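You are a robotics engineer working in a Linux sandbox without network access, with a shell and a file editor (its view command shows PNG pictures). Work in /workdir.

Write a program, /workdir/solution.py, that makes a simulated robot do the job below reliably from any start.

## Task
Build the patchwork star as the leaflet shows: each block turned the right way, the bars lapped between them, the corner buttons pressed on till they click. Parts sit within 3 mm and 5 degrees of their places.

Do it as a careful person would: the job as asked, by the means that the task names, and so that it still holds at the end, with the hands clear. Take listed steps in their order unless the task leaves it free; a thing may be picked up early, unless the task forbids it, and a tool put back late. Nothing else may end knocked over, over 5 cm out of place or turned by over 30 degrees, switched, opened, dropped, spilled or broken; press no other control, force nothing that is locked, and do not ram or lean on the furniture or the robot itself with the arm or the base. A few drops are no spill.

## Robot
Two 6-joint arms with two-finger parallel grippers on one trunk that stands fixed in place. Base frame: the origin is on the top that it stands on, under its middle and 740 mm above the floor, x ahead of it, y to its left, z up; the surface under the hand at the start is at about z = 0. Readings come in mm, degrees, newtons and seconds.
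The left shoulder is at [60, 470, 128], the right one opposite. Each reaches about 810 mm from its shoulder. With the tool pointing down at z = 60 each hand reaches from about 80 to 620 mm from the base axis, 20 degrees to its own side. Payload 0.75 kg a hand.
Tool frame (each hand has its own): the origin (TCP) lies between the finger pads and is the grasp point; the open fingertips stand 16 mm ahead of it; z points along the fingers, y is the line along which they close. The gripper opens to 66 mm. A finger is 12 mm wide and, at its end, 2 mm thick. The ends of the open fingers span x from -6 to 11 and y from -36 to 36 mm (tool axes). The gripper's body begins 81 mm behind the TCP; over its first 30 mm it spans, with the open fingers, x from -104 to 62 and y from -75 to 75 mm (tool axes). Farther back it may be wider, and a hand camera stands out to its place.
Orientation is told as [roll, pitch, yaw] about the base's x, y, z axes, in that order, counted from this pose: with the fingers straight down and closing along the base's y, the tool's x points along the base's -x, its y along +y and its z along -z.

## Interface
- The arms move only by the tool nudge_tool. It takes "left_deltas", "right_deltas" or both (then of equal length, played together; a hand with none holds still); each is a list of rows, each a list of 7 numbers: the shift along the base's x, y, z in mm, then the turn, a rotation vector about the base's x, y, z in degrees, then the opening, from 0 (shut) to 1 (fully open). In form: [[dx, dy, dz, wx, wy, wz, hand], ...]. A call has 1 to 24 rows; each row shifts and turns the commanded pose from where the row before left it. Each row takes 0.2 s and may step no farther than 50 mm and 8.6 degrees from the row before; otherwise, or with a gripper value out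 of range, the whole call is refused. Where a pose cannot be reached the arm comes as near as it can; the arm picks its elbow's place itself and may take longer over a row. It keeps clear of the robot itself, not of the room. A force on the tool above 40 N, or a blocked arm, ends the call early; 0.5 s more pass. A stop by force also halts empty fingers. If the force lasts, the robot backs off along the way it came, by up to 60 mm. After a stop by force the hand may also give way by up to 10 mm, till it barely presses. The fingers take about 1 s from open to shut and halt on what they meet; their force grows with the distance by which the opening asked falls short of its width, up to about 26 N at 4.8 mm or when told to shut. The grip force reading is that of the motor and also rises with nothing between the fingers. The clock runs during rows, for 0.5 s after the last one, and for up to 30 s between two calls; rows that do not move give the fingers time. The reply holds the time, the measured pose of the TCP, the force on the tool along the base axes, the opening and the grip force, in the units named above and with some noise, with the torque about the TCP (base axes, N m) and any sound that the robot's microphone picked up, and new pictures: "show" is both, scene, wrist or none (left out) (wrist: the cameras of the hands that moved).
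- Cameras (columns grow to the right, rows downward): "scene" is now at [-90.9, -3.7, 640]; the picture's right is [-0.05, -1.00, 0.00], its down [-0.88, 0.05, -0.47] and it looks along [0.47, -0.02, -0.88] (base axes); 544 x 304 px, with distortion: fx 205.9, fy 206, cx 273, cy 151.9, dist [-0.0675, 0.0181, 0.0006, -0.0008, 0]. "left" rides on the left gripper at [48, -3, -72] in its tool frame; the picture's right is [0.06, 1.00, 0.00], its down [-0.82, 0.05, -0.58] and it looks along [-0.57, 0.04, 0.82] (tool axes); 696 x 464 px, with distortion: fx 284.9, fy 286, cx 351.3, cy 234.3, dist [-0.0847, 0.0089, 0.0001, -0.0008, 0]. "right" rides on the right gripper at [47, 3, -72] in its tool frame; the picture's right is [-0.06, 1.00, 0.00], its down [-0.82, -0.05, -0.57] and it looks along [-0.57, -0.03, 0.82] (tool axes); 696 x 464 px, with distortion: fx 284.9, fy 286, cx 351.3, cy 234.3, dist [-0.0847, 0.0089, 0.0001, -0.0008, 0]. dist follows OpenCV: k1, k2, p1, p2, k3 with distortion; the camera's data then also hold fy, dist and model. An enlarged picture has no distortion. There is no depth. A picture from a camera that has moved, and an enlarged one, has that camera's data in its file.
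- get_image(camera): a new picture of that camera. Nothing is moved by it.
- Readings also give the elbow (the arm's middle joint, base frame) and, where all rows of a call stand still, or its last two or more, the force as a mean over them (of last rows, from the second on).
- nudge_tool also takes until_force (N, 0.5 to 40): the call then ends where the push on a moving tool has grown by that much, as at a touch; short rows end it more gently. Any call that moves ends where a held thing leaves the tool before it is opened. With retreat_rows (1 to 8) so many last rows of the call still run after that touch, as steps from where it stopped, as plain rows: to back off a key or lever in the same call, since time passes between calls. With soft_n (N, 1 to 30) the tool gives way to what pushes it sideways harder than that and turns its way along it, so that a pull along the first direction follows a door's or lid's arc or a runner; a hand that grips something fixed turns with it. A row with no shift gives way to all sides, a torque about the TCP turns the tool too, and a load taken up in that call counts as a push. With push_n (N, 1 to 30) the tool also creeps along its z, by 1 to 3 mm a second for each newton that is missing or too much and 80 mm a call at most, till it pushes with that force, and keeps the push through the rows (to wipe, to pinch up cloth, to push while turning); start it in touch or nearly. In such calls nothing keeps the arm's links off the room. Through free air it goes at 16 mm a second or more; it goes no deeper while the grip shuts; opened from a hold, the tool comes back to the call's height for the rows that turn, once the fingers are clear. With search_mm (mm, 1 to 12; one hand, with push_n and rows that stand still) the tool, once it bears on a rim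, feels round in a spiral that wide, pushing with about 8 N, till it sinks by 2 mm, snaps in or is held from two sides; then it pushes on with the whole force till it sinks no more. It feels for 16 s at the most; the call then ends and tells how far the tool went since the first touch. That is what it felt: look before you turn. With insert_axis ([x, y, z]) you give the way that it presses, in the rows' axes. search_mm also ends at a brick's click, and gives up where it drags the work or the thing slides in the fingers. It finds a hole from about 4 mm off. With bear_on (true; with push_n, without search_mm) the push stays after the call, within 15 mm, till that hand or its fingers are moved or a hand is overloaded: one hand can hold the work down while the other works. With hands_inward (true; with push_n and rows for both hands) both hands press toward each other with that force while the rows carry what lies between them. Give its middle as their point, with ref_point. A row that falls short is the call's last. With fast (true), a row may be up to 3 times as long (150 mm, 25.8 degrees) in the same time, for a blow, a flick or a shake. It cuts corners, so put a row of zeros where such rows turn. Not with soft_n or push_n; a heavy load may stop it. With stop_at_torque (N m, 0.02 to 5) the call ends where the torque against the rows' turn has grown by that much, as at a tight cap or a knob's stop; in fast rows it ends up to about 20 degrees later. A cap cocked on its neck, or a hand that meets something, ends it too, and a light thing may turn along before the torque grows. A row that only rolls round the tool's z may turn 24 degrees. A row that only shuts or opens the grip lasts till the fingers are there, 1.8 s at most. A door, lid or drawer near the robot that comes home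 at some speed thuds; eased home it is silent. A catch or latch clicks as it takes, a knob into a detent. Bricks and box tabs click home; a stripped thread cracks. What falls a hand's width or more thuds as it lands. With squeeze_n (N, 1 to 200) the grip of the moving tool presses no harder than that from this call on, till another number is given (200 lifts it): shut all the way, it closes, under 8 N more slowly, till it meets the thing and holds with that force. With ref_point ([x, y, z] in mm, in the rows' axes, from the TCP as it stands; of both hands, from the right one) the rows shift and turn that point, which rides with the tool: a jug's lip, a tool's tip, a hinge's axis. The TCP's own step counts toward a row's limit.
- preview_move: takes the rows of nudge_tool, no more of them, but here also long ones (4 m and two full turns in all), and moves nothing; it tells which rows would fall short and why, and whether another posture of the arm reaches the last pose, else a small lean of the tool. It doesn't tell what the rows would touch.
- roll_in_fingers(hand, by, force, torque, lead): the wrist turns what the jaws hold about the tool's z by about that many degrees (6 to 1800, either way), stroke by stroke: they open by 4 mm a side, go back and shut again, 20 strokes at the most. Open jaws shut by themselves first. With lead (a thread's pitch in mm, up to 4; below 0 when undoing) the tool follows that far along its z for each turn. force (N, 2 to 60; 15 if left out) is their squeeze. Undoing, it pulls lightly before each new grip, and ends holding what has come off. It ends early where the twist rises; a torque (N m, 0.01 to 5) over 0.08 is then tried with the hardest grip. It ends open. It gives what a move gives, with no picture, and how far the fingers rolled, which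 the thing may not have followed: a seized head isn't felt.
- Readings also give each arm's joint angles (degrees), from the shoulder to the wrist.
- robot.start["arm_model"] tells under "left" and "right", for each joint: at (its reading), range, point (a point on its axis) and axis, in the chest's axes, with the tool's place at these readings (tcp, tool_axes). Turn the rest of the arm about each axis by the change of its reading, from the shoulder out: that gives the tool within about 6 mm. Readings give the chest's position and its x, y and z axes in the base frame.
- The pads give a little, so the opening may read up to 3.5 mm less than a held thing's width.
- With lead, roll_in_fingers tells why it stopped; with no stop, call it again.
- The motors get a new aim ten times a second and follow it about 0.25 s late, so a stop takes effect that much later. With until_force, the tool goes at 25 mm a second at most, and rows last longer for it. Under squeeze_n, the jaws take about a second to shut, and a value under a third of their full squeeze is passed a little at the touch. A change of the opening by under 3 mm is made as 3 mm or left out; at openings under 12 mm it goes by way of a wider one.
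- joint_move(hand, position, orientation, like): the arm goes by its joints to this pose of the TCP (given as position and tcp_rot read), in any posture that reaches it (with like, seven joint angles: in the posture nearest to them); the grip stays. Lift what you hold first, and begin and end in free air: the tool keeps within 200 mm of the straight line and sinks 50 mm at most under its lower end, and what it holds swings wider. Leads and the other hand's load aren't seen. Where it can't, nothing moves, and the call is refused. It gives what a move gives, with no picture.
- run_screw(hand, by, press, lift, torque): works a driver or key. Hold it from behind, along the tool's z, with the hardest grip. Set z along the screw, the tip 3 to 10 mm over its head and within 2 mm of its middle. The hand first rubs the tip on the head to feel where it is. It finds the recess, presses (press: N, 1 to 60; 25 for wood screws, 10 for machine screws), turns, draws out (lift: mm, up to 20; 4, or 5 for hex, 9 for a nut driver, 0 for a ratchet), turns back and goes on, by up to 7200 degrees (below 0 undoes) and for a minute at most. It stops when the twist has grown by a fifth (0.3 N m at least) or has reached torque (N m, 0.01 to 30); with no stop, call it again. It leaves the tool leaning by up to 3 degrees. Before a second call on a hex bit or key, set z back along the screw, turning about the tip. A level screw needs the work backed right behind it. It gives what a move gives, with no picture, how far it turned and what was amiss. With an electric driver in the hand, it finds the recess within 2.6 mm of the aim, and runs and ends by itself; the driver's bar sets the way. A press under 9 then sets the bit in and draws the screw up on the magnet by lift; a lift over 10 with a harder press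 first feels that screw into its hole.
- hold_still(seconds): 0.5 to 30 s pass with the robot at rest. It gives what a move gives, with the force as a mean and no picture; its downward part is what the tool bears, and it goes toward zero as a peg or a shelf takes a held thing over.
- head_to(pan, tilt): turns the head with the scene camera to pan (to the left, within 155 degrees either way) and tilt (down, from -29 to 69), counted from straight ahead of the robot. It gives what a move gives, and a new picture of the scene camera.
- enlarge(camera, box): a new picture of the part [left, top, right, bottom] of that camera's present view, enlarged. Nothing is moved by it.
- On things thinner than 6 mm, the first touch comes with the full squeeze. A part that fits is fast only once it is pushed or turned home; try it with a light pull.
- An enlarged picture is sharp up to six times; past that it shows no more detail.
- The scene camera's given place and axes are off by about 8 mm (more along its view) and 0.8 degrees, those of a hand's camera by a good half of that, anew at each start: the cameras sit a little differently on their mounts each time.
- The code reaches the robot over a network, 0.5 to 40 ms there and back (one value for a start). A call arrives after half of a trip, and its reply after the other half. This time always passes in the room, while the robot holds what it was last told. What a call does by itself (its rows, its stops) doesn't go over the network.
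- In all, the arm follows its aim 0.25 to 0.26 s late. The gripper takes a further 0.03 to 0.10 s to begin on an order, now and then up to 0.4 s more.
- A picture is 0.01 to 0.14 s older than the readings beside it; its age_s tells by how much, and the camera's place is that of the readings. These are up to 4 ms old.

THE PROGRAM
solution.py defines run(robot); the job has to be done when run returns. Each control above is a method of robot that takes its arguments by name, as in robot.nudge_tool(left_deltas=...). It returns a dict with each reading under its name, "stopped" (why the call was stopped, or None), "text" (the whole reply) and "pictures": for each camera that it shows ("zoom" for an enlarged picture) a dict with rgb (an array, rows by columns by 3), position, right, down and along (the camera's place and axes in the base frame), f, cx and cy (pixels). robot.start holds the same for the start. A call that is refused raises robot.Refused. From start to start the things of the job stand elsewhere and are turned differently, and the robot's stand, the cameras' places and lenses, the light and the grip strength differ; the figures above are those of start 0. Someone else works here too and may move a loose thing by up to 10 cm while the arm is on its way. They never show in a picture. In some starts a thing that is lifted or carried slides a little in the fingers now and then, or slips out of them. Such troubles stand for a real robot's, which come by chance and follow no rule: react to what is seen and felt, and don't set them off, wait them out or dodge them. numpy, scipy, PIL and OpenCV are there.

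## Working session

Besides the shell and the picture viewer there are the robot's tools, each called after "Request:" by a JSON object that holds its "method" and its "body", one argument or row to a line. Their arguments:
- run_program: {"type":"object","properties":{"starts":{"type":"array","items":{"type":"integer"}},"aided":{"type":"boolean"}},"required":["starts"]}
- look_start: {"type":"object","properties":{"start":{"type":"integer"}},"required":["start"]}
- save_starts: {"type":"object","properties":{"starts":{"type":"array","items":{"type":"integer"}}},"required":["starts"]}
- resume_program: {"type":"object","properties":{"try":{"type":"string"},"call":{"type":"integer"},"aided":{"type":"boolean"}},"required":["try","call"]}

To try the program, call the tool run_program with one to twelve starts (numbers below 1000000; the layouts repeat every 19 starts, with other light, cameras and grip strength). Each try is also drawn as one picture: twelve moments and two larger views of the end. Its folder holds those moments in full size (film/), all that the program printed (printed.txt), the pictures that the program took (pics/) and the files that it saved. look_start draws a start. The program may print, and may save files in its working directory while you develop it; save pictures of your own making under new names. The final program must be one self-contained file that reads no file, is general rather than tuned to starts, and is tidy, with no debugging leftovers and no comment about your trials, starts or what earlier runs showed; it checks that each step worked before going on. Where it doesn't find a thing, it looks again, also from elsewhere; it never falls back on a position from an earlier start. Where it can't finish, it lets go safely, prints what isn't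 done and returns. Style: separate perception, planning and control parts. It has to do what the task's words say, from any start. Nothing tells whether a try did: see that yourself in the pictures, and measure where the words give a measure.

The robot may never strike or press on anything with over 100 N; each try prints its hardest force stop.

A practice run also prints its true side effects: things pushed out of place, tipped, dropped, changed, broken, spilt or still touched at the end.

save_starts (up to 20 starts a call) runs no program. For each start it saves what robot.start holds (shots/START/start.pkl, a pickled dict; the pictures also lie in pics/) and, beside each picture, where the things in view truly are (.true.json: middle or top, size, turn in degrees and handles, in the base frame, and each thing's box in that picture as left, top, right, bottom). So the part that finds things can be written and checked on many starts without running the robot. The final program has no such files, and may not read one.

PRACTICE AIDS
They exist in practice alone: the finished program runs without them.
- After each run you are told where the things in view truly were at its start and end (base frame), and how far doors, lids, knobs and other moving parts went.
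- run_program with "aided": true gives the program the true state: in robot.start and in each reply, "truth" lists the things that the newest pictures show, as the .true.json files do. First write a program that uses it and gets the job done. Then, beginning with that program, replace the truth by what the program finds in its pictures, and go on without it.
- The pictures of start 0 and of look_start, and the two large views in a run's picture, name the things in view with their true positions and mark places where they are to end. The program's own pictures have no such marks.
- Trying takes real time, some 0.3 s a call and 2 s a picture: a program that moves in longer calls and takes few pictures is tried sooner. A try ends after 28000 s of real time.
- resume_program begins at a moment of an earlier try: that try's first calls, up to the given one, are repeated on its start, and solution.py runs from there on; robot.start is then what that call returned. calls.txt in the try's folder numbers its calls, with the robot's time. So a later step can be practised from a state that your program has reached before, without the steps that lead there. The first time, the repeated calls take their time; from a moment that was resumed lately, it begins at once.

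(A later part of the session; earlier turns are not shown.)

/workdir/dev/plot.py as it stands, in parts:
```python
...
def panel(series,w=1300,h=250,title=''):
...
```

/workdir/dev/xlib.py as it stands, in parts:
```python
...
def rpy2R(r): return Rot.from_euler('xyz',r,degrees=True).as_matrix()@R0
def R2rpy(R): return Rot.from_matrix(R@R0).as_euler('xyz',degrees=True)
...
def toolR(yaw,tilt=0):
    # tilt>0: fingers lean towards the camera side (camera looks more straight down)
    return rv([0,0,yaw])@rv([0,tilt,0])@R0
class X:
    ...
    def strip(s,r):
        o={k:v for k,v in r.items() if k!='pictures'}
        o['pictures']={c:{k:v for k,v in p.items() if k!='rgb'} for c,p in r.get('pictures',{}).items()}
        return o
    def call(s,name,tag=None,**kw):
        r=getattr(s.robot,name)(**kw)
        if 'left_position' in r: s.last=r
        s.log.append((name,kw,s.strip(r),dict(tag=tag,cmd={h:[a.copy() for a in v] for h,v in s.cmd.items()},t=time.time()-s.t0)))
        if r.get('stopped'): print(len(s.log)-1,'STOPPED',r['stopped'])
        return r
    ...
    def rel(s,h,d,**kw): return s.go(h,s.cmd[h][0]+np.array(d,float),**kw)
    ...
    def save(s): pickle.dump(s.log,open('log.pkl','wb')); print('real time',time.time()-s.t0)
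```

View /workdir/tmp/a.png

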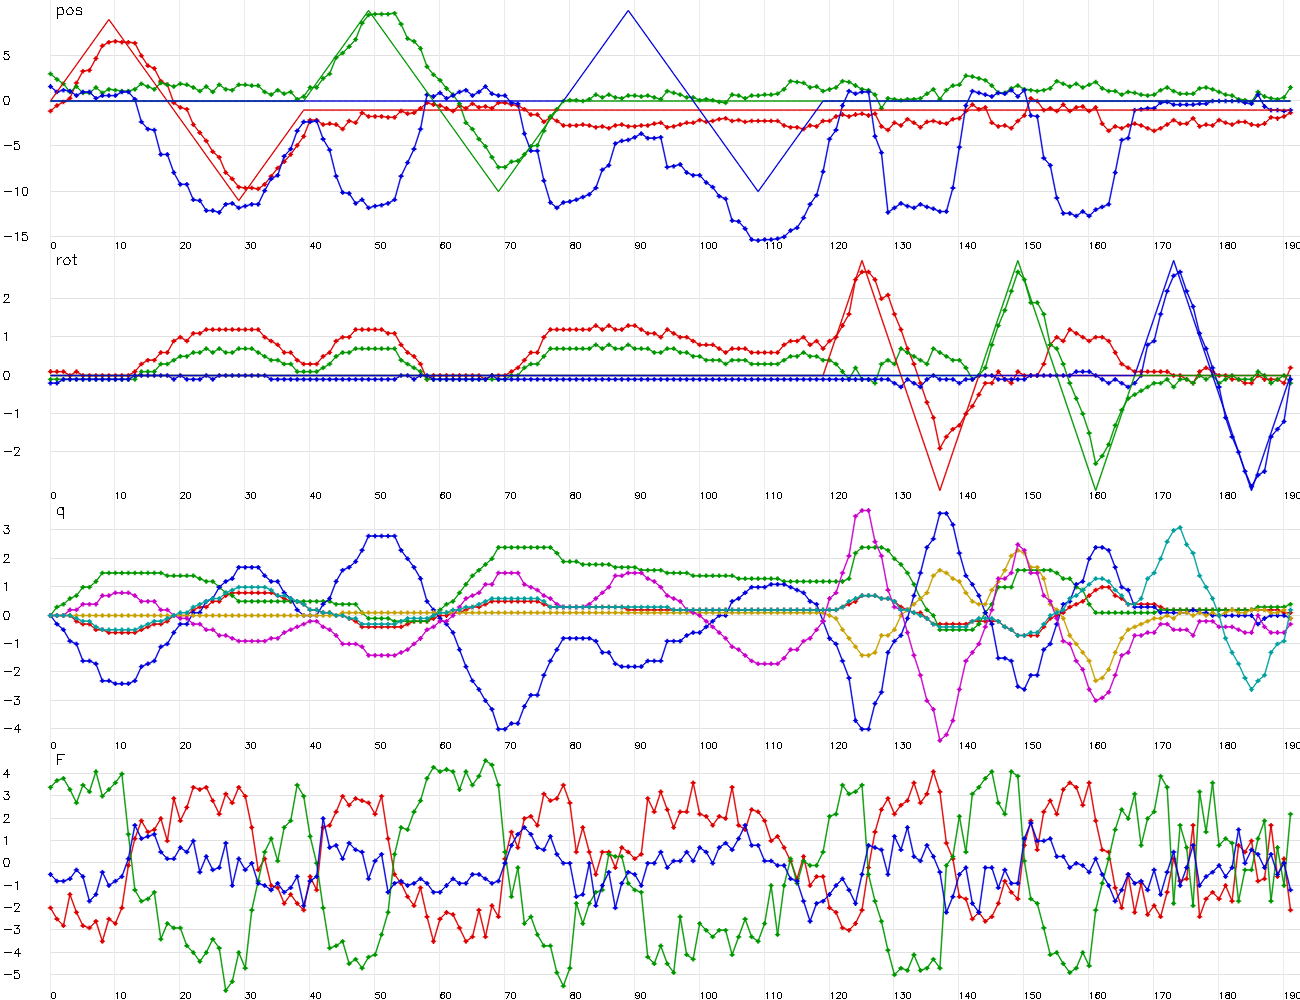

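```bash
cd /workdir; cat > dev/kin.py <<'E'
import numpy as np
from scipy.spatial.transform import Rotation as Rot
J=[0,1,3,4,5,6]
class Kin:
    def __init__(s,start,h):
        m=start['arm_model'][h]; s.at=np.array(m['at'])[J]; s.rng=np.array(m['range'])[J]
        c=np.array(start['chest position'],float); c=np.array([0,0,128.])
        s.pt=np.array(m['point'])[J]+c; s.ax=np.array(m['axis'])[J]; s.ax/=np.linalg.norm(s.ax,axis=1)[:,None]
        s.p=np.array(m['tcp'])+c; U,_,V=np.linalg.svd(np.array(m['tool_axes']).T); s.R=U@V
    def fk(s,q,jac=False):
        R=np.eye(3); t=np.zeros(3); A=[];P=[]
        for k in range(6):
            a=R@s.ax[k]; p=R@s.pt[k]+t; A.append(a);P.append(p)
            r=Rot.from_rotvec(a*np.radians(q[k]-s.at[k])).as_matrix()
            R=r@R; t=r@(t-p)+p
        p=R@s.p+t; R=R@s.R
        if not jac: return p,R
        A=np.array(A);P=np.array(P)
        return p,R,np.vstack([np.cross(A,p-P).T*np.pi/180,A.T])
    def ik(s,p,R,q):
        q=np.array(q,float)
        for i in range(40):
            p1,R1,Jm=s.fk(q,True); e=np.r_[p-p1,Rot.from_matrix(R@R1.T).as_rotvec(degrees=True)]
            d=np.linalg.solve(Jm.T@Jm+1e-4*np.eye(6),Jm.T@e); q+=d*min(1,15/max(1e-9,abs(d).max()))
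            if abs(e).max()<1e-3:break
        return q
E
cat > tmp/an2.py <<'E'
import pickle,numpy as np,sys
sys.path.insert(0,'dev'); from xlib import *; from plot import *; from kin import *
np.set_printoptions(suppress=True,precision=2,linewidth=200)
L=pickle.load(open('runs/004_start0/log.pkl','rb'))
K=Kin(L[0][2],'left')
qm=[];qc=[];qr=[]
for l in L[1:201]:
    r=l[2]; q=np.array(r['left_joint angles'])[J]; qr.append(q)
    qm.append(K.ik(np.array(r['left_position']),rpy2R(r['left_tcp_rot']),q)); qc.append(K.ik(*l[3]['cmd']['left'],q))
qm,qc,qr=map(np.array,(qm,qc,qr))
print((qm-qr).mean(0),(qm-qr).std(0))
cv2.imwrite('tmp/a.png',np.vstack([panel([(qc[4:,k]-qc[4,k],6,0),(qm[4:,k]-qc[4,k],2,0),(qm[4:,k]-qc[4:,k],0,1)],h=190,title=str(k)) for k in range(6)]))
for l in L[201:]:
    r=l[2]; q=np.array(r['left_joint angles'])[J]; p,R=K.fk(q); print(p-r['left_position'],R2rpy(R)-r['left_tcp_rot'])
print(K.fk([0,0,0,0,0,0]))
E
python3 tmp/an2.py; python3 -c "
import cv2,numpy as np
d='runs/004_start0/pics/'
ims=[cv2.imread(d+f'{i:03d}_left.png') for i in (201,202,203,204,205,206,209,210)]
cv2.imwrite('tmp/b.png',np.vstack([np.hstack(ims[i:i+2]) for i in range(0,6,2)]))
"; ls runs/004_start0/pics
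```

```text
[-0.   -0.01  0.01 -0.01 -0.01  0.01] [0.03 0.05 0.08 0.04 0.07 0.05]
[ 0.43  0.35 -0.36] [0.07 0.03 0.07]
[-0.2  -0.07 -0.23] [0.03 0.01 0.03]
[0.05 0.02 0.05] [-0.06  0.    0.05]
[0.16 0.13 0.01] [-0.03 -0.02  0.01]
[-0.29 -0.25  0.29] [-0.04  0.05 -0.12]
[-0.14 -0.29  0.34] [ 0.    0.05 -0.06]
[ 0.02 -0.25 -0.27] [0.01 0.01 0.03]
[0.23 0.3  0.28] [-0.03 -0.03 -0.04]
[ 0.32  0.08 -0.42] [-0.05 -0.01  0.01]
[-0.27  0.14  0.1 ] [-0.05  0.03  0.05]
(array([119.56, 470.  , 927.78]), array([[ 1.,  0., -0.],
       [-0.,  1.,  0.],
       [ 0., -0.,  1.]]))
000_left.json
000_left.png
000_right.json
000_right.png
000_scene.json
000_scene.png
227_left.json
227_left.png
228_left.json
228_left.png
230_left.json
230_left.png
230_scene.json
230_scene.png
231_left.json
231_left.png
231_scene.json
231_scene.png
232_left.json
232_left.png
232_scene.json
232_scene.png
233_left.json
233_left.png
233_scene.json
233_scene.png
234_left.json
234_left.png
234_scene.json
234_scene.png
236_left.json
236_left.png
237_left.json
237_left.png
237_scene.json
237_scene.png[ WARN:0@0.007] global loadsave.cpp:275 findDecoder imread_('runs/004_start0/pics/201_left.png'): can't open/read file: check file path/integrity
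[ WARN:0@0.007] global loadsave.cpp:275 findDecoder imread_('runs/004_start0/pics/202_left.png'): can't open/read file: check file path/integrity
[ WARN:0@0.007] global loadsave.cpp:275 findDecoder imread_('runs/004_start0/pics/203_left.png'): can't open/read file: check file path/integrity
[ WARN:0@0.007] global loadsave.cpp:275 findDecoder imread_('runs/004_start0/pics/204_left.png'): can't open/read file: check file path/integrity
[ WARN:0@0.007] global loadsave.cpp:275 findDecoder imread_('runs/004_start0/pics/205_left.png'): can't open/read file: check file path/integrity
[ WARN:0@0.007] global loadsave.cpp:275 findDecoder imread_('runs/004_start0/pics/206_left.png'): can't open/read file: check file path/integrity
[ WARN:0@0.007] global loadsave.cpp:275 findDecoder imread_('runs/004_start0/pics/209_left.png'): can't open/read file: check file path/integrity
[ WARN:0@0.007] global loadsave.cpp:275 findDecoder imread_('runs/004_start0/pics/210_left.png'): can't open/read file: check file path/integrity
Traceback (most recent call last):
  File "<string>", line 5, in <module>
    cv2.imwrite('tmp/b.png',np.vstack([np.hstack(ims[i:i+2]) for i in range(0,6,2)]))
    ~~~~~~~~~~~^^^^^^^^^^^^^^^^^^^^^^^^^^^^^^^^^^^^^^^^^^^^^^^^^^^^^^^^^^^^^^^^^^^^^^
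cv2.error: OpenCV(4.12.0) :-1: error: (-5:Bad argument) in function 'imwrite'
> Overload resolution failed:
>  - img data type = object is not supported
>  - Expected Ptr<cv::UMat> for argument 'img'
```

View /workdir/tmp/a.png

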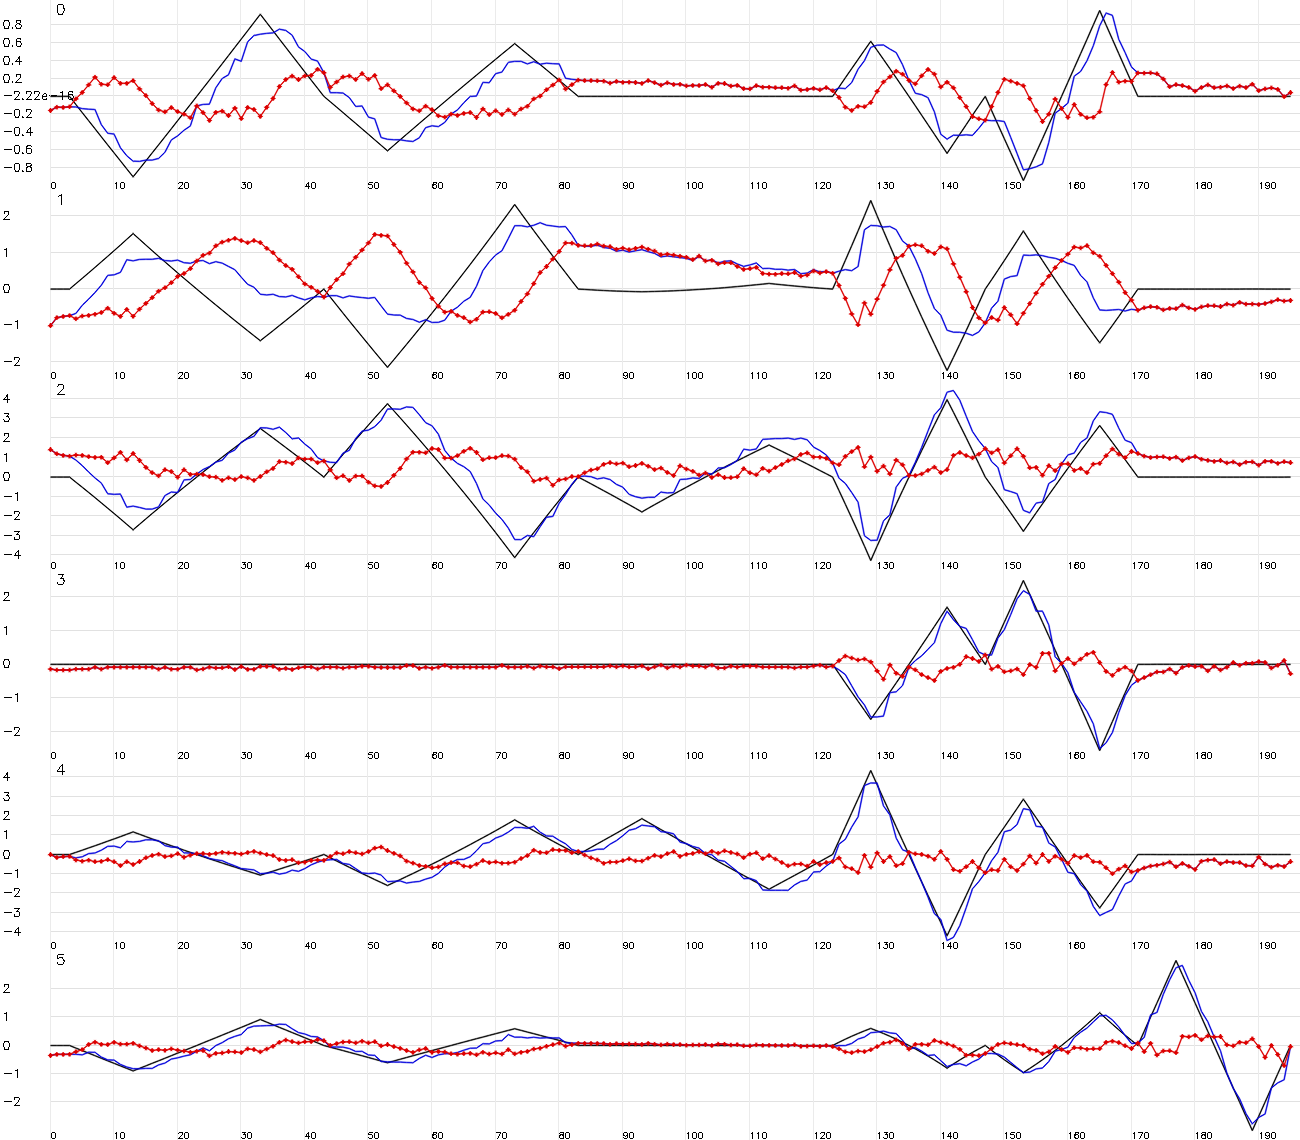

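```bash
cd /workdir; python3 -c "
import cv2,numpy as np
d='runs/004_start0/pics/'
ims=[cv2.imread(d+f'{i:03d}_left.png') for i in (228,230,231,232,233,236)]
cv2.imwrite('tmp/b.png',np.vstack([np.hstack(ims[i:i+2]) for i in range(0,6,2)]))
"; tail -12 runs/004_start0/calls.txt; grep -c . runs/004_start0/calls.txt
```

```text
199 149.1 s nudge_tool
200 149.8 s nudge_tool
201 150.9 s nudge_tool
202 152.3 s nudge_tool
203 155.5 s nudge_tool
204 156.6 s nudge_tool
205 158.2 s nudge_tool
206 159.9 s nudge_tool
207 161.7 s nudge_tool
208 164.6 s nudge_tool
209 167.7 s nudge_tool
210 170.9 s nudge_tool
210
```

View /workdir/tmp/b.png

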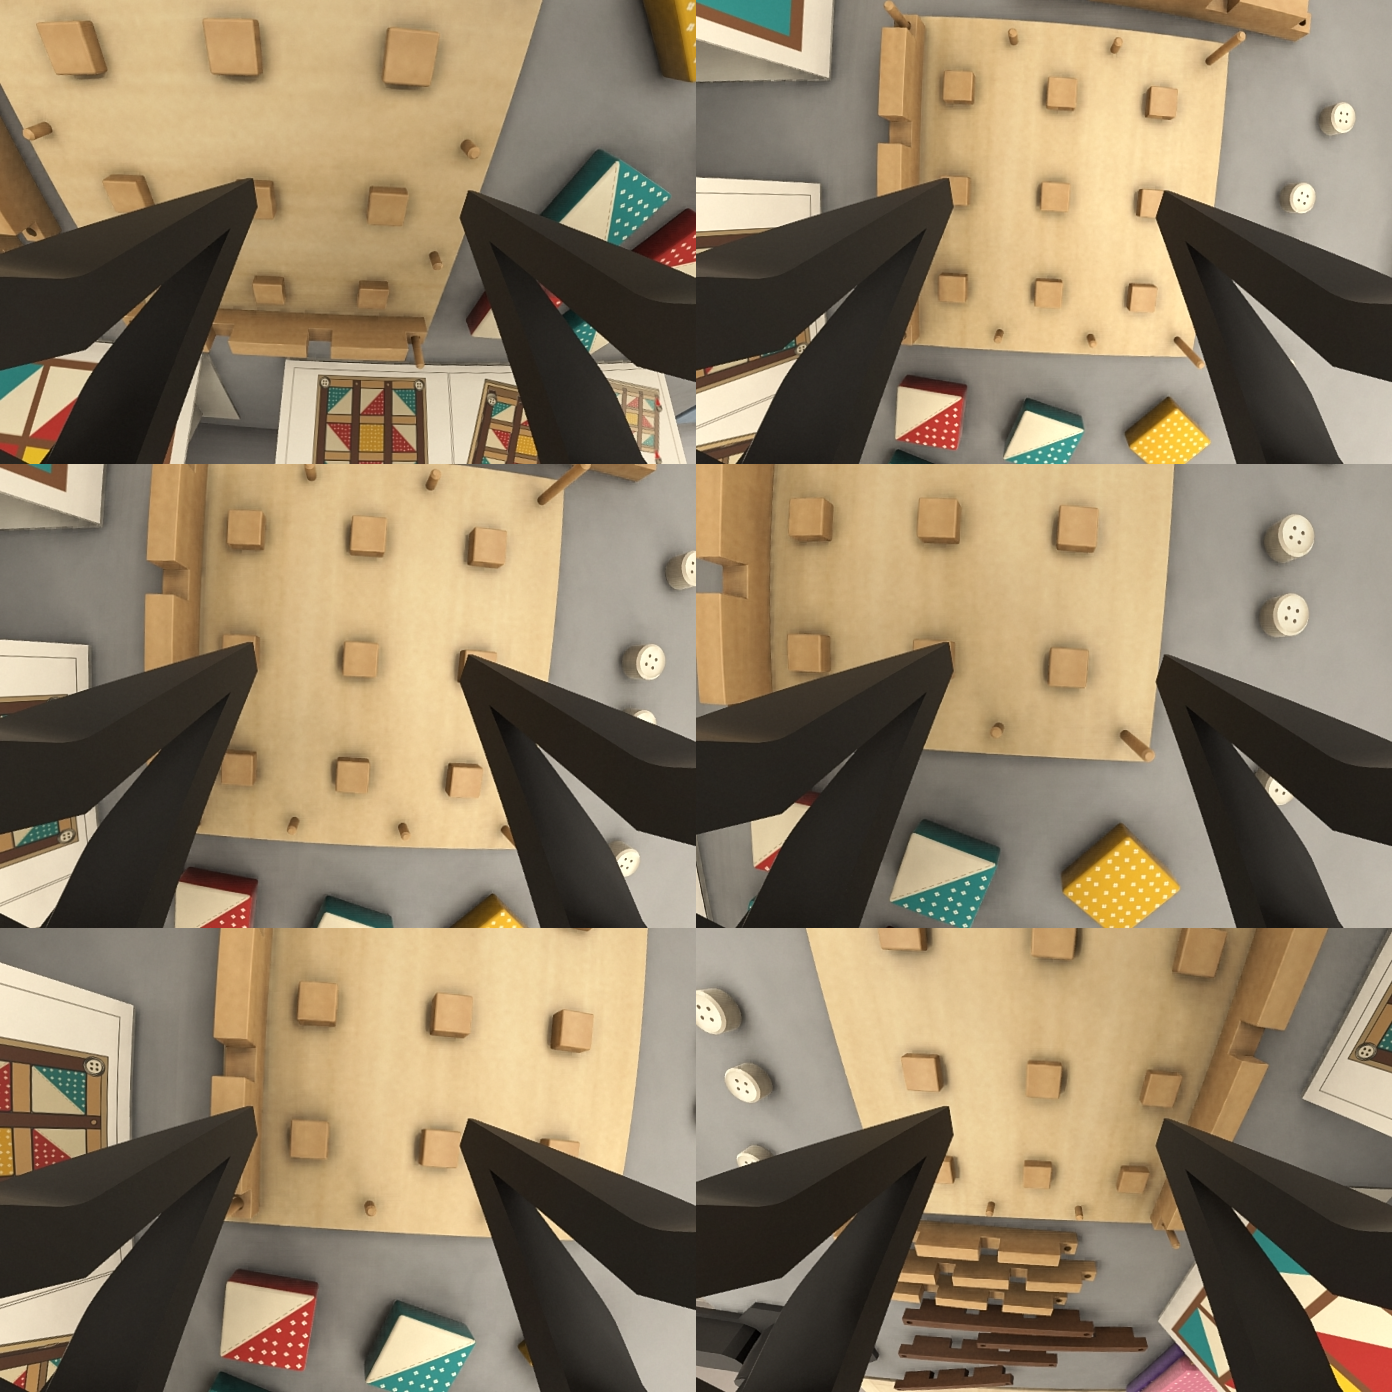

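```bash
cd /workdir; python3 -c "
import cv2,numpy as np
d='runs/004_start0/pics/'
im=cv2.imread(d+'232_left.png')
a=cv2.resize(im[20:110,0:280],None,fx=5,fy=5,interpolation=cv2.INTER_NEAREST)
b=cv2.resize(im[240:330,200:480],None,fx=5,fy=5,interpolation=cv2.INTER_NEAREST)
c=cv2.resize(im[345:435,200:480],None,fx=5,fy=5,interpolation=cv2.INTER_NEAREST)
cv2.imwrite('tmp/b.png',np.vstack([a,b,c]))
print(im[55,215:275,::-1].T)
"
```

```text
[[194 185 176 168 163 158 149 177 193 192 192 191 191 193 193 194 196 197
  199 197 198 197 197 198 197 196 196 197 196 195 196 195 194 193 191 191
  191 192 191 191 191 192 191 204 199 166 141 142 144 146 149 155 161 162
  169 176 178 181 183 188]
 [166 159 150 143 137 131 117 139 151 149 148 149 149 151 150 152 155 155
  156 155 156 155 156 156 155 153 153 154 153 153 155 153 152 150 148 148
  148 149 147 146 147 147 147 160 155 125 104 107 110 115 121 130 136 137
  143 149 151 153 154 159]
 [120 114 106 100  95  90  73  91  99  96  95  94  94  97  96  98 101 100
  102 100 101 100 100 101 100  99  99 100  99  98  99  99  97  96  94  94
   94  95  94  93  93  94  93 106 104  77  59  64  68  74  81  90  94  94
  100 106 106 108 107 111]]
```

View /workdir/tmp/b.png

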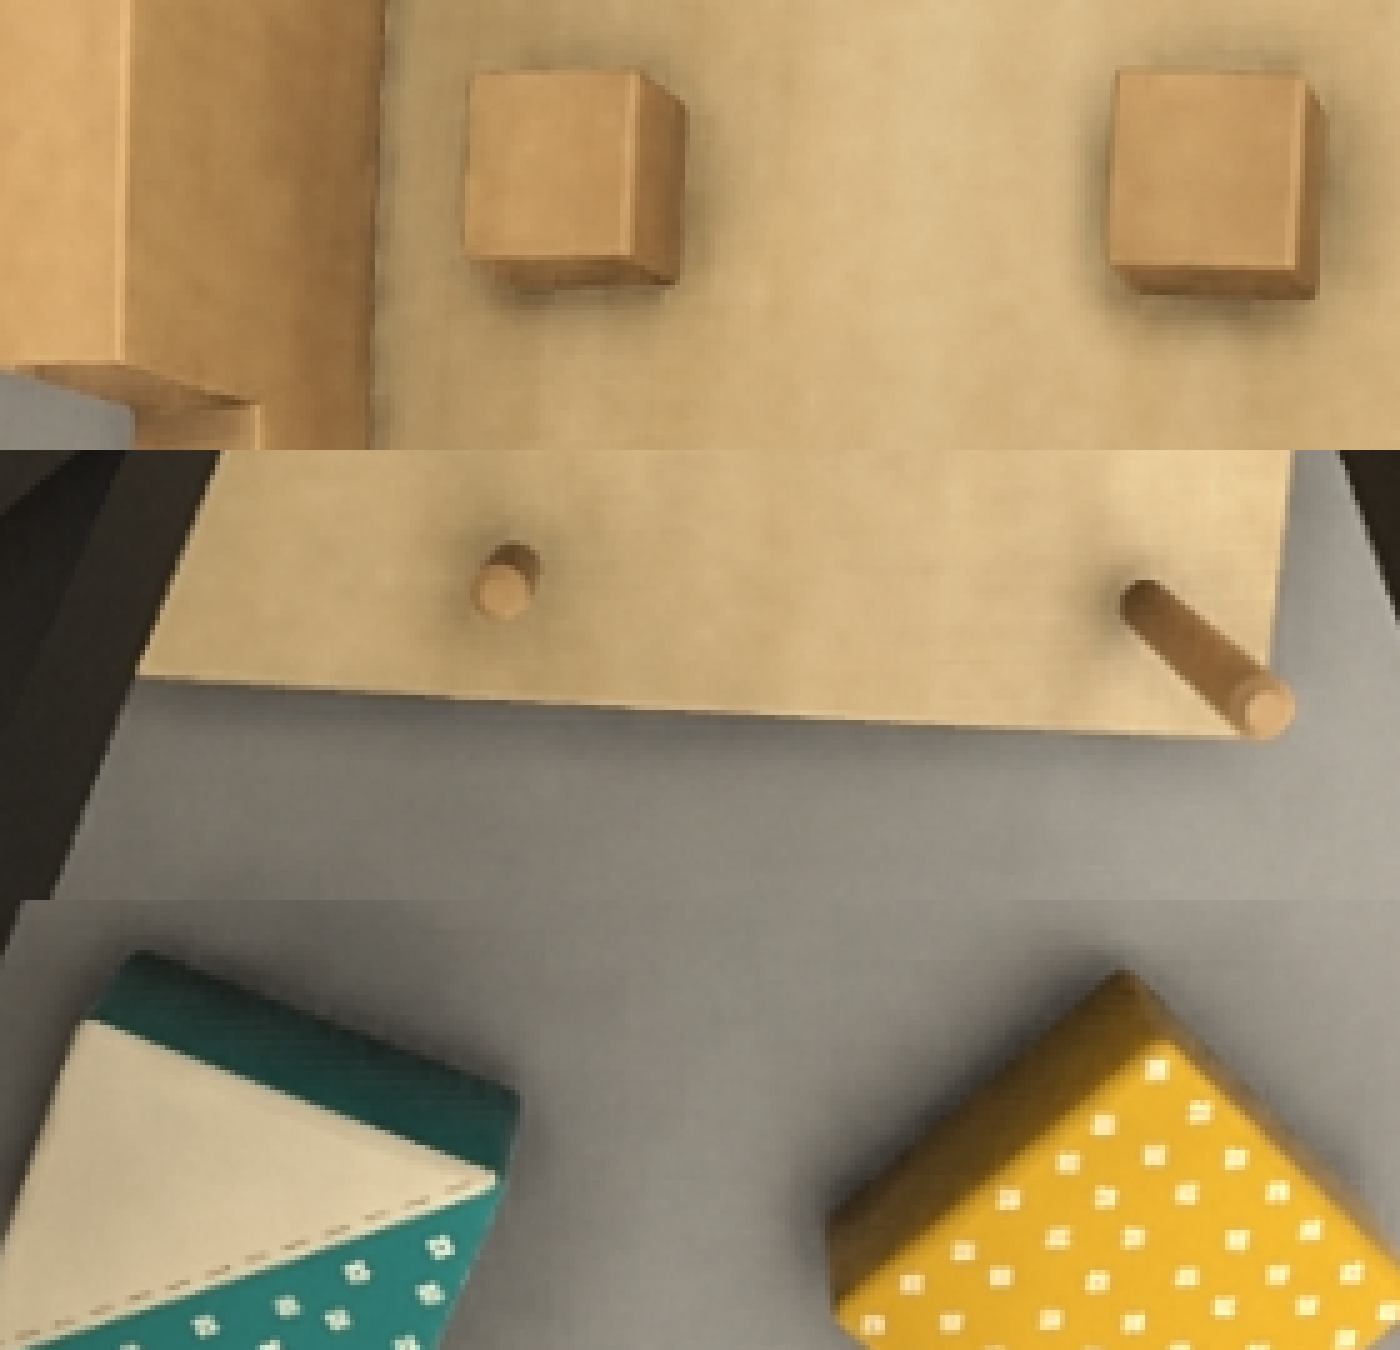

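```bash
cd /workdir; cat > dev/trk.py <<'E'
import numpy as np, cv2, json
from scipy.spatial.transform import Rotation as Rot
from scipy.optimize import least_squares
def T_(R=None,p=(0,0,0)):
    T=np.eye(4)
    if R is not None: T[:3,:3]=R
    T[:3,3]=p; return T
def inv(T): return T_(T[:3,:3].T,-T[:3,:3].T@T[:3,3])
def ap(T,P): return P@T[:3,:3].T+T[:3,3]
def rv(v): return Rot.from_rotvec(np.asarray(v,float),degrees=True).as_matrix()
def ex(x): return T_(rv(x[3:]),x[:3])
def lg(T): return np.r_[T[:3,3],Rot.from_matrix(T[:3,:3]).as_rotvec(degrees=True)]
class Pic:
    def __init__(s,p):
        s.rgb=p['rgb']; s.h,s.w=s.rgb.shape[:2]; s.f=np.array([p['f'],p.get('fy',p['f'])]); s.c=np.array([p['cx'],p['cy']])
        s.dist=np.array(p.get('dist',np.zeros(5)),float)
        U,_,V=np.linalg.svd(np.c_[p['right'],p['down'],p['along']]); s.T=T_(U@V,p['position'])
        s.L=np.log(cv2.GaussianBlur(s.rgb.astype(np.float32),(0,0),0.6)+12)
        m=(s.rgb.max(2)<62).astype(np.uint8); m=cv2.morphologyEx(m,cv2.MORPH_OPEN,np.ones((9,9)))
        s.mask=cv2.dilate(m,np.ones((9,9)))
    def proj(s,P):
        z=np.maximum(P[:,2],1e-3); x,y=P[:,0]/z,P[:,1]/z; r2=np.minimum(x*x+y*y,4); k1,k2,p1,p2,k3=s.dist
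        g=1+r2*(k1+r2*(k2+r2*k3))
        return np.c_[x*g+2*p1*x*y+p2*(r2+2*x*x),y*g+p1*(r2+2*y*y)+2*p2*x*y]*s.f+s.c
    def ray(s,uv):
        K=np.array([[s.f[0],0,s.c[0]],[0,s.f[1],s.c[1]],[0,0,1]])
        n=cv2.undistortPointsIter(np.array(uv,float).reshape(-1,1,2),K,s.dist,None,None,(3,30,1e-6)).reshape(-1,2)
        return np.c_[n,np.ones(len(n))]
def load(path):
    p=json.load(open(path+'.json')); p['rgb']=cv2.imread(path+'.png')[:,:,::-1].copy(); return Pic(p)
class Shape:
    def __init__(s,boxes,cyls=(),step=2.5,keep=None,counts=None):
        s.boxes=np.array(boxes,float).reshape(-1,2,3); s.cyls=np.array(cyls,float).reshape(-1,5)
        P=[];T=[];s.counts=[];k=0
        for lo,hi in s.boxes:
            for a in range(3):
                n=counts[k] if counts else max(1,int((hi[a]-lo[a])/step)); k+=1; s.counts.append(n)
                b,c=(a+1)%3,(a+2)%3
                for u in (lo[b],hi[b]):
                    for v in (lo[c],hi[c]):
                        p=np.zeros((n,3)); p[:,a]=lo[a]+(np.arange(n)+.5)/n*(hi[a]-lo[a]); p[:,b]=u;p[:,c]=v
                        P.append(p);T.append(np.tile(np.eye(3)[a],(n,1)))
        P=np.vstack(P+[np.zeros((0,3))]);T=np.vstack(T+[np.zeros((0,3))])
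        if keep is None:
            b,c=np.roll(T,1,1),np.roll(T,2,1)
            n=sum(s.inside(P+.05*(i*b+j*c)).astype(int) for i in(-1,1) for j in(-1,1)); keep=(n%2==1)
        s.keep=keep; s.P=P[keep];s.Tn=T[keep]
    def inside(s,P): return ((P[:,None]>s.boxes[:,0])&(P[:,None]<s.boxes[:,1])).all(2).any(1)
    def samples(s,eye):
        P=[s.P];T=[s.Tn]
        for x,y,r,z0,z1 in s.cyls:
            a=np.arange(12)*np.pi/6; e=np.c_[np.cos(a),np.sin(a),0*a]
            for z in(z0,z1): P.append(e*r+[x,y,z]);T.append(np.c_[-e[:,1],e[:,0],0*a])
            d=eye[:2]-[x,y]; a0=np.arctan2(d[1],d[0]); da=np.arccos(min(1,r/np.linalg.norm(d)))
            for a in(a0-da,a0+da):
                zs=z0+(np.arange(6)+.5)/6*(z1-z0); P.append(np.c_[0*zs+x+r*np.cos(a),0*zs+y+r*np.sin(a),zs]);T.append(np.tile([0,0,1.],(6,1)))
        return np.vstack(P),np.vstack(T)
    def hides(s,eye,P,eps=.1):
        d=P-eye; d=np.where(abs(d)<1e-9,1e-9,d); out=np.zeros(len(P),bool)
        for lo,hi in s.boxes:
            a=(lo+eps-eye)/d;b=(hi-eps-eye)/d; t0=np.minimum(a,b).max(1);t1=np.maximum(a,b).min(1)
            out|=(t0<t1)&(t0<1)&(t1>0)
        for x,y,r,z0,z1 in s.cyls:
            o=eye[:2]-[x,y];A=(d[:,:2]**2).sum(1);B=d[:,:2]@o;D=B*B-A*(o@o-(r-eps)**2);q=np.sqrt(np.maximum(D,0))
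            a=(z0+eps-eye[2])/d[:,2];b=(z1-eps-eye[2])/d[:,2]
            t0=np.maximum((-B-q)/A,np.minimum(a,b));t1=np.minimum((-B+q)/A,np.maximum(a,b))
            out|=(D>0)&(t0<t1)&(t0<1)&(t1>0)
        return out
def visible(pic,shape,T,others=()):
    eye=inv(T)[:3,3]; P,Tn=shape.samples(eye); Pc=ap(T,P); uv=pic.proj(Pc)
    ok=(Pc[:,2]>10)&(uv>3).all(1)&(uv<[pic.w-4,pic.h-4]).all(1)&~shape.hides(eye,P)
    for sh,To in others: Ti=inv(To); ok&=~sh.hides(Ti[:3,3],ap(Ti,Pc))
    i=np.where(ok)[0]; i=i[pic.mask[uv[i,1].astype(int),uv[i,0].astype(int)]==0]
    t=pic.proj(ap(T,P[i]+.1*Tn[i]))-uv[i]; t/=np.linalg.norm(t,axis=1)[:,None]+1e-12
    return i,P[i],uv[i],np.c_[-t[:,1],t[:,0]]
def profiles(pic,uv,n,R,st=.5):
    d=np.arange(-R-1,R+1.01,st); t=np.c_[n[:,1],-n[:,0]]; S=0
    for o in(-1.5,0,1.5):
        X=(uv+o*t)[:,None]+d[None,:,None]*n[:,None]
        S=S+cv2.remap(pic.L,X[...,0].astype(np.float32),X[...,1].astype(np.float32),cv2.INTER_LINEAR,borderMode=cv2.BORDER_REPLICATE)/3
    k=int(round(.5/st)) or 1
    G=S[:,2*k:]-S[:,:-2*k]; lum=G.mean(2); ch=G-lum[...,None]
    return d[k:-k],np.sqrt(lum**2+6*(ch**2).sum(2))
def peaks(d,E,thr=.025):
    a,b,c=E[:,:-2],E[:,1:-1],E[:,2:]; is_=(b>a)&(b>=c)&(b>thr)
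    pos=d[1:-1]+(d[1]-d[0])*.5*(a-c)/np.minimum(a-2*b+c,-1e-9)
    return np.where(is_,pos,0),np.where(is_,np.minimum(b/.12,1),0)
def track(pic,shape,T,others=(),R=20,prior=(10,10,10,3,3,3)):
    for R,sigs in ((R,np.geomspace(R/2,2,7)),(6,(2.5,1.5,1,1)),(3,(1,.7,.7))):
        i,P,uv,n=visible(pic,shape,T,others); pos,w=peaks(*profiles(pic,uv,n,R))
        Pc=ap(T,P); c=Pc.mean(0); C=T_(None,c)
        Jm=np.stack([((pic.proj(ap(C@ex(np.eye(6)[k]*.01)@inv(C),Pc))-uv)*n).sum(1)/.01 for k in range(6)],1)
        x=np.zeros(6)
        for sg in sigs:
            for _ in range(3):
                pr=Jm@x; W=w*np.exp(-.5*((pos-pr[:,None])/sg)**2); s=W.sum(1); tg=(W*pos).sum(1)/(s+1e-12); ww=s/(s+.2)
                x=np.linalg.solve((Jm.T*ww)@Jm+np.diag(sg**2/np.array(prior,float)**2),(Jm.T*ww)@tg)
        T=C@ex(x)@inv(C)@T
    return T,dict(i=i,uv=uv,n=n,tg=tg,w=ww,res=tg-Jm@x)
def draw(pic,infos,sc=2):
    im=cv2.resize(pic.rgb[:,:,::-1],None,fx=sc,fy=sc,interpolation=cv2.INTER_CUBIC)
    for f in infos:
        for u,n,r,t,w in zip(f['uv'],f['n'],f['res'],f['tg'],f['w']):
            p=((u+n*(t-r)+.5)*sc-.5)*16
            cv2.circle(im,(int(p[0]),int(p[1])),14,(255,0,0) if w>.4 else (0,0,255),-1,cv2.LINE_AA,4)
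    return im
def board_shape(g,**kw):
    P,t=g['P'],g['t']; b=[[(-g['B'],-g['B'],0),(g['B'],g['B'],t)]]
    for i in(-1,0,1):
        for j in(-1,0,1): b.append([(i*P-g['s'],j*P-g['s'],t),(i*P+g['s'],j*P+g['s'],t+g['hs'])])
    y=1.5*P;w=g['w']; b.append([(-g['L'],y-w,t),(g['L'],y+w,t+g['hn'])])
    for i in(-1,0,1): b.append([(i*P-g['m'],y-w,t+g['hn']),(i*P+g['m'],y+w,t+g['hb'])])
    c=[]
    for i in(-1,1):
        for j in(-1,1):
            c.append((i*1.5*P,j*.5*P,g['r'],t,t+g['hp'])); c.append((i*1.5*P,j*1.5*P,g['r2'],t+(g['hn'] if j>0 else 0),g['H']))
    return Shape(b,c,**kw)
G0=dict(P=71,t=8,B=122,s=10,hs=9,w=8,L=114.5,hn=14,m=27,hb=28,r=3,r2=3,hp=12,H=49)
E
cat > tmp/fit1.py <<'E'
import sys,time; sys.path.insert(0,'dev'); from trk import *
np.set_printoptions(suppress=True,precision=2,linewidth=200)
TB=T_(rv([0,0,-87]),(385,-10,0)); g=dict(G0)
ids=(227,228,230,231,232,233,234,236,237); pics=[load(f'runs/004_start0/pics/{i}_left') for i in ids]
sh=board_shape(g); Ts=[]
for p in pics:
    best=None
    for w in [(a,b,c) for a in(-4,0,4) for b in (-4,0,4) for c in (0,)]:
        T,f=track(p,sh,ex([0,0,0,*w])@inv(p.T)@TB,R=20)
        if best is None or f['w'].sum()>best[1]['w'].sum(): best=(T,f)
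    Ts.append(best[0])
keys=[k for k in g if k not in('P',)]
for it in range(4):
    sh=board_shape(g); fs=[]
    for k,p in enumerate(pics): Ts[k],f=track(p,sh,Ts[k],R=6); fs.append(f)
    def res(x):
        gg=dict(g,**dict(zip(keys,x))); s2=board_shape(gg,keep=sh.keep,counts=sh.counts); o=[]
        for k,p in enumerate(pics):
            T=Ts[k]@ex(x[len(keys)+6*k:][:6]); i,P,uv,n=vis[k]; P=s2.samples(inv(T)[:3,3])[0][i]
            o.append((((p.proj(ap(T,P))-uv)*n).sum(1)-tg[k])*ww[k])
        return np.r_[np.concatenate(o),(x[:len(keys)]-[g[k] for k in keys])*.3]
    vis=[visible(p,sh,T) for p,T in zip(pics,Ts)];tg=[];ww=[]
    for p,v in zip(pics,vis):
        pos,w=peaks(*profiles(p,v[2],v[3],5)); W=w*np.exp(-.5*(pos/(2 if it<2 else 1))**2); j=W.argmax(1); a=np.arange(len(j)); tg.append(pos[a,j]); ww.append(np.sqrt(W[a,j]))
    r=least_squares(res,np.r_[[g[k] for k in keys],np.zeros(6*len(pics))],loss='soft_l1',f_scale=.3,max_nfev=6,diff_step=None)
    g.update(zip(keys,r.x)); Ts=[T@ex(r.x[len(keys)+6*k:][:6]) for k,T in enumerate(Ts)]
    print({k:round(float(v),2) for k,v in g.items()},r.fun.std())
for i,p,T,f in zip(ids,pics,Ts,fs):
    Tw=TB@inv(T); print(i,len(f['w']),(f['w']>.4).mean().round(2),'cam err world',Tw[:3,3]-p.T[:3,3],lg(Tw@inv(p.T))[3:],'in cam',lg(inv(p.T)@Tw))
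cv2.imwrite('tmp/a.png',draw(pics[2],[fs[2]]))
E
time python3 tmp/fit1.py
```

```text
{'P': 71.0, 't': 8.56, 'B': 121.35, 's': 9.9, 'hs': 7.48, 'w': 8.02, 'L': 114.2, 'hn': 13.03, 'm': 27.03, 'hb': 27.28, 'r': 2.87, 'r2': 2.76, 'hp': 10.63, 'H': 48.44} 0.411203727516241
{'P': 71.0, 't': 8.53, 'B': 121.32, 's': 9.88, 'hs': 7.37, 'w': 8.02, 'L': 114.14, 'hn': 13.03, 'm': 27.03, 'hb': 27.27, 'r': 2.88, 'r2': 2.75, 'hp': 10.57, 'H': 48.47} 0.39695649944269784
{'P': 71.0, 't': 8.51, 'B': 121.31, 's': 9.87, 'hs': 7.37, 'w': 8.02, 'L': 114.11, 'hn': 13.03, 'm': 27.02, 'hb': 27.27, 'r': 2.87, 'r2': 2.76, 'hp': 10.58, 'H': 48.49} 0.3175456583085142
{'P': 71.0, 't': 8.5, 'B': 121.31, 's': 9.87, 'hs': 7.37, 'w': 8.02, 'L': 114.13, 'hn': 13.04, 'm': 27.02, 'hb': 27.27, 'r': 2.88, 'r2': 2.75, 'hp': 10.58, 'H': 48.5} 0.31761324020396375
227 773 0.98 cam err world [ -0.06 -11.45 -12.58] [-1.41 -2.42  3.63] in cam [-11.41  -7.93   9.81  -2.33   0.83  -3.86]
228 828 0.98 cam err world [ -0.35  -9.92 -14.25] [-1.1  -2.25  3.01] in cam [-10.15  -8.77  11.02  -2.12   0.72  -3.22]
230 1031 0.97 cam err world [  1.14  -6.03 -12.3 ] [-0.32 -0.76  3.48] in cam [-1.23 -7.71 11.31  0.48 -0.26 -3.53]
231 782 0.99 cam err world [  0.87  -5.86 -12.21] [-0.3  -0.71  3.29] in cam [-0.8  -7.3  11.41  0.41 -0.3  -3.34]
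232 549 0.97 cam err world [  0.77  -5.16 -12.03] [-0.29 -0.87  3.06] in cam [-0.84 -6.74 11.22  0.44 -0.44 -3.13]
233 599 0.96 cam err world [  1.44  -4.97 -13.35] [ 0.09 -0.63  3.32] in cam [-1.45 -6.56 12.64  0.04 -0.25 -3.37]
234 928 0.97 cam err world [  0.78  -6.3  -11.74] [-0.41 -0.69  3.31] in cam [-0.69 -7.67 10.91  0.53 -0.27 -3.36]
236 755 0.97 cam err world [ -7.92  -8.23 -13.19] [-0.84 -1.89  3.6 ] in cam [-8.07 -1.34 15.41 -1.05  3.55 -1.88]
237 1064 0.96 cam err world [-3.78 -2.04 -9.98] [-2.53 -1.74  1.63] in cam [ 2.    2.66 10.34  1.51  2.84 -1.32]
real	0m18.340s
user	0m20.360s
sys	0m0.343s
```

View /workdir/tmp/a.png

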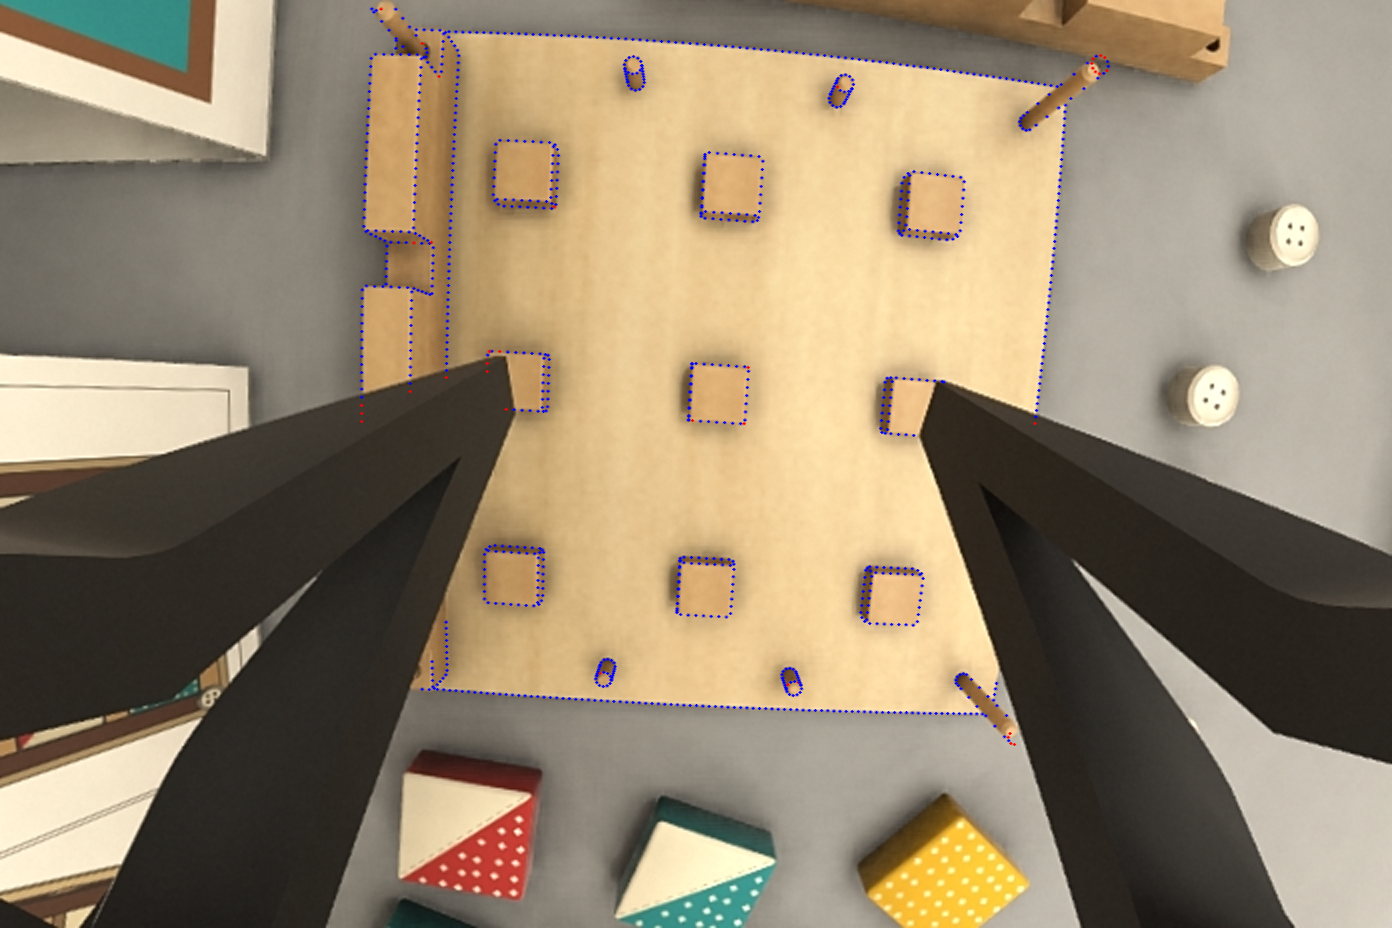

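```bash
cd /workdir; python3 - <<'E'
s=open('dev/xlib.py').read()
s=s.replace("o['pictures']={c:{k:v for k,v in p.items() if k!='rgb'} for c,p in r.get('pictures',{}).items()}",
"o['pictures']={c:{k:(v if k!='rgb' else cv2.imencode('.png',v)[1]) for k,v in p.items()} for c,p in r.get('pictures',{}).items()}")
s+='''
def setup(x):
    x.K={h:Kin(x.robot.start,h) for h in('left','right')}
    x.q={h:np.array(x.robot.start[h+'_joint angles'])[J] for h in x.K}
def solve(x,h,p,R):
    K=x.K[h]; best=None
    for q6 in (-120,0,120):
        q0=np.array([45,20,70,0,80,q6],float); q=K.ik(np.array(p,float),R,q0); p1,R1=K.fk(q)
        q[5]=(q[5]+180)%360-180
        if np.linalg.norm(p1-p)<.1 and q[2]>22 and abs(q[5])<170 and 15<q[4]<120 and abs(q[3])<100: return q
def jgo(x,h,p,R,grip=None,show='none',tag=None,still=0):
    q=solve(x,h,p,R)
    if q is None: print('no ik',h,p); return None
    K=x.K[h]; q0=K.ik(*x.cmd[h],np.array(x.last[h+'_joint angles'])[J])
    if grip is not None: x.grip[h]=grip
    pa,Ra=x.cmd[h]
    for n in range(1,80):
        P=[]
        for i in range(1,n+1):
            pp,RR=K.fk(q0+(q-q0)*i/n); P.append((pa+(np.array(p)-pa)*i/n,RR))
        P=[(pa,Ra)]+P
        rows=[[*map(float,b[0]-a[0]),*map(float,Rot.from_matrix(b[1]@a[1].T).as_rotvec(degrees=True)),x.grip[h]] for a,b in zip(P,P[1:])]
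        A=np.array(rows)
        if np.linalg.norm(A[:,:3],axis=1).max()<40 and np.linalg.norm(A[:,3:6],axis=1).max()<8.5: break
    x.cmd[h]=list(P[-1]); rows+=[[0,0,0,0,0,0,x.grip[h]]]*still
    while rows:
        part,rows=rows[:24],rows[24:]
        r=x.call('nudge_tool',tag=tag if not rows else None,**{h+'_deltas':part},show=show if not rows else 'none')
        if 'out of reach' in r['text']: print('REACH',h,p)
    return r
'''
open('dev/xlib.py','w').write(s)
E
cat > dev/e2.py <<'E'
def run(robot):
    x=X(robot); setup(x)
    b=[t for t in robot.start['truth'] if t['name']=='patchwork board'][0]; bx,by,_=b['centre']
    park={'left':[250,380,220],'right':[250,-380,220]}
    jgo(x,'right',park['right'],toolR(0)); jgo(x,'left',park['left'],toolR(0))
    x.call('get_image',camera='scene',tag='scene')
    x.call('enlarge',camera='scene',box=[150,0,400,140],tag='leaf')
    for h,sg in(('left',1),('right',-1)):
        views=[((-40,70,170),0,0),((-20,70,110),0,0),((-90,30,110),0,-15),((-60,60,150),45,15),((0,0,160),90,30),((0,0,100),90,25),((60,60,90),90,25),((-70,-40,90),90,25),((-70,60,90),90,25),
               ((-40,60,130),120,20),((-40,60,160),0,0),((-40,100,130),-90,0),((0,40,160),-180,25),((30,100,90),-180,25),((-50,0,90),-180,25),((-40,70,170),0,0)]
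        for k,(d,yaw,tilt) in enumerate(views):
            r=jgo(x,h,[bx+d[0],by+sg*d[1],d[2]],toolR(sg*yaw,tilt),show='wrist',tag=('view',h),still=1)
            if k==5 and r:
                for g in(.82,.6,.33,.24,0,1):
                    x.rel(h,[0,0,0],grip=g,show='wrist',still=2,tag=('gap',h)); x.pr(h,'gap')
                for d in([8,0,0],[-16,0,0],[8,8,0],[0,-16,0]):
                    x.rel(h,d,show='wrist',still=1,tag=('view',h))
        jgo(x,h,park[h],toolR(0))
    x.save()
E
cat dev/kin.py dev/xlib.py dev/e2.py > solution.py
```

```text
(no output)
```

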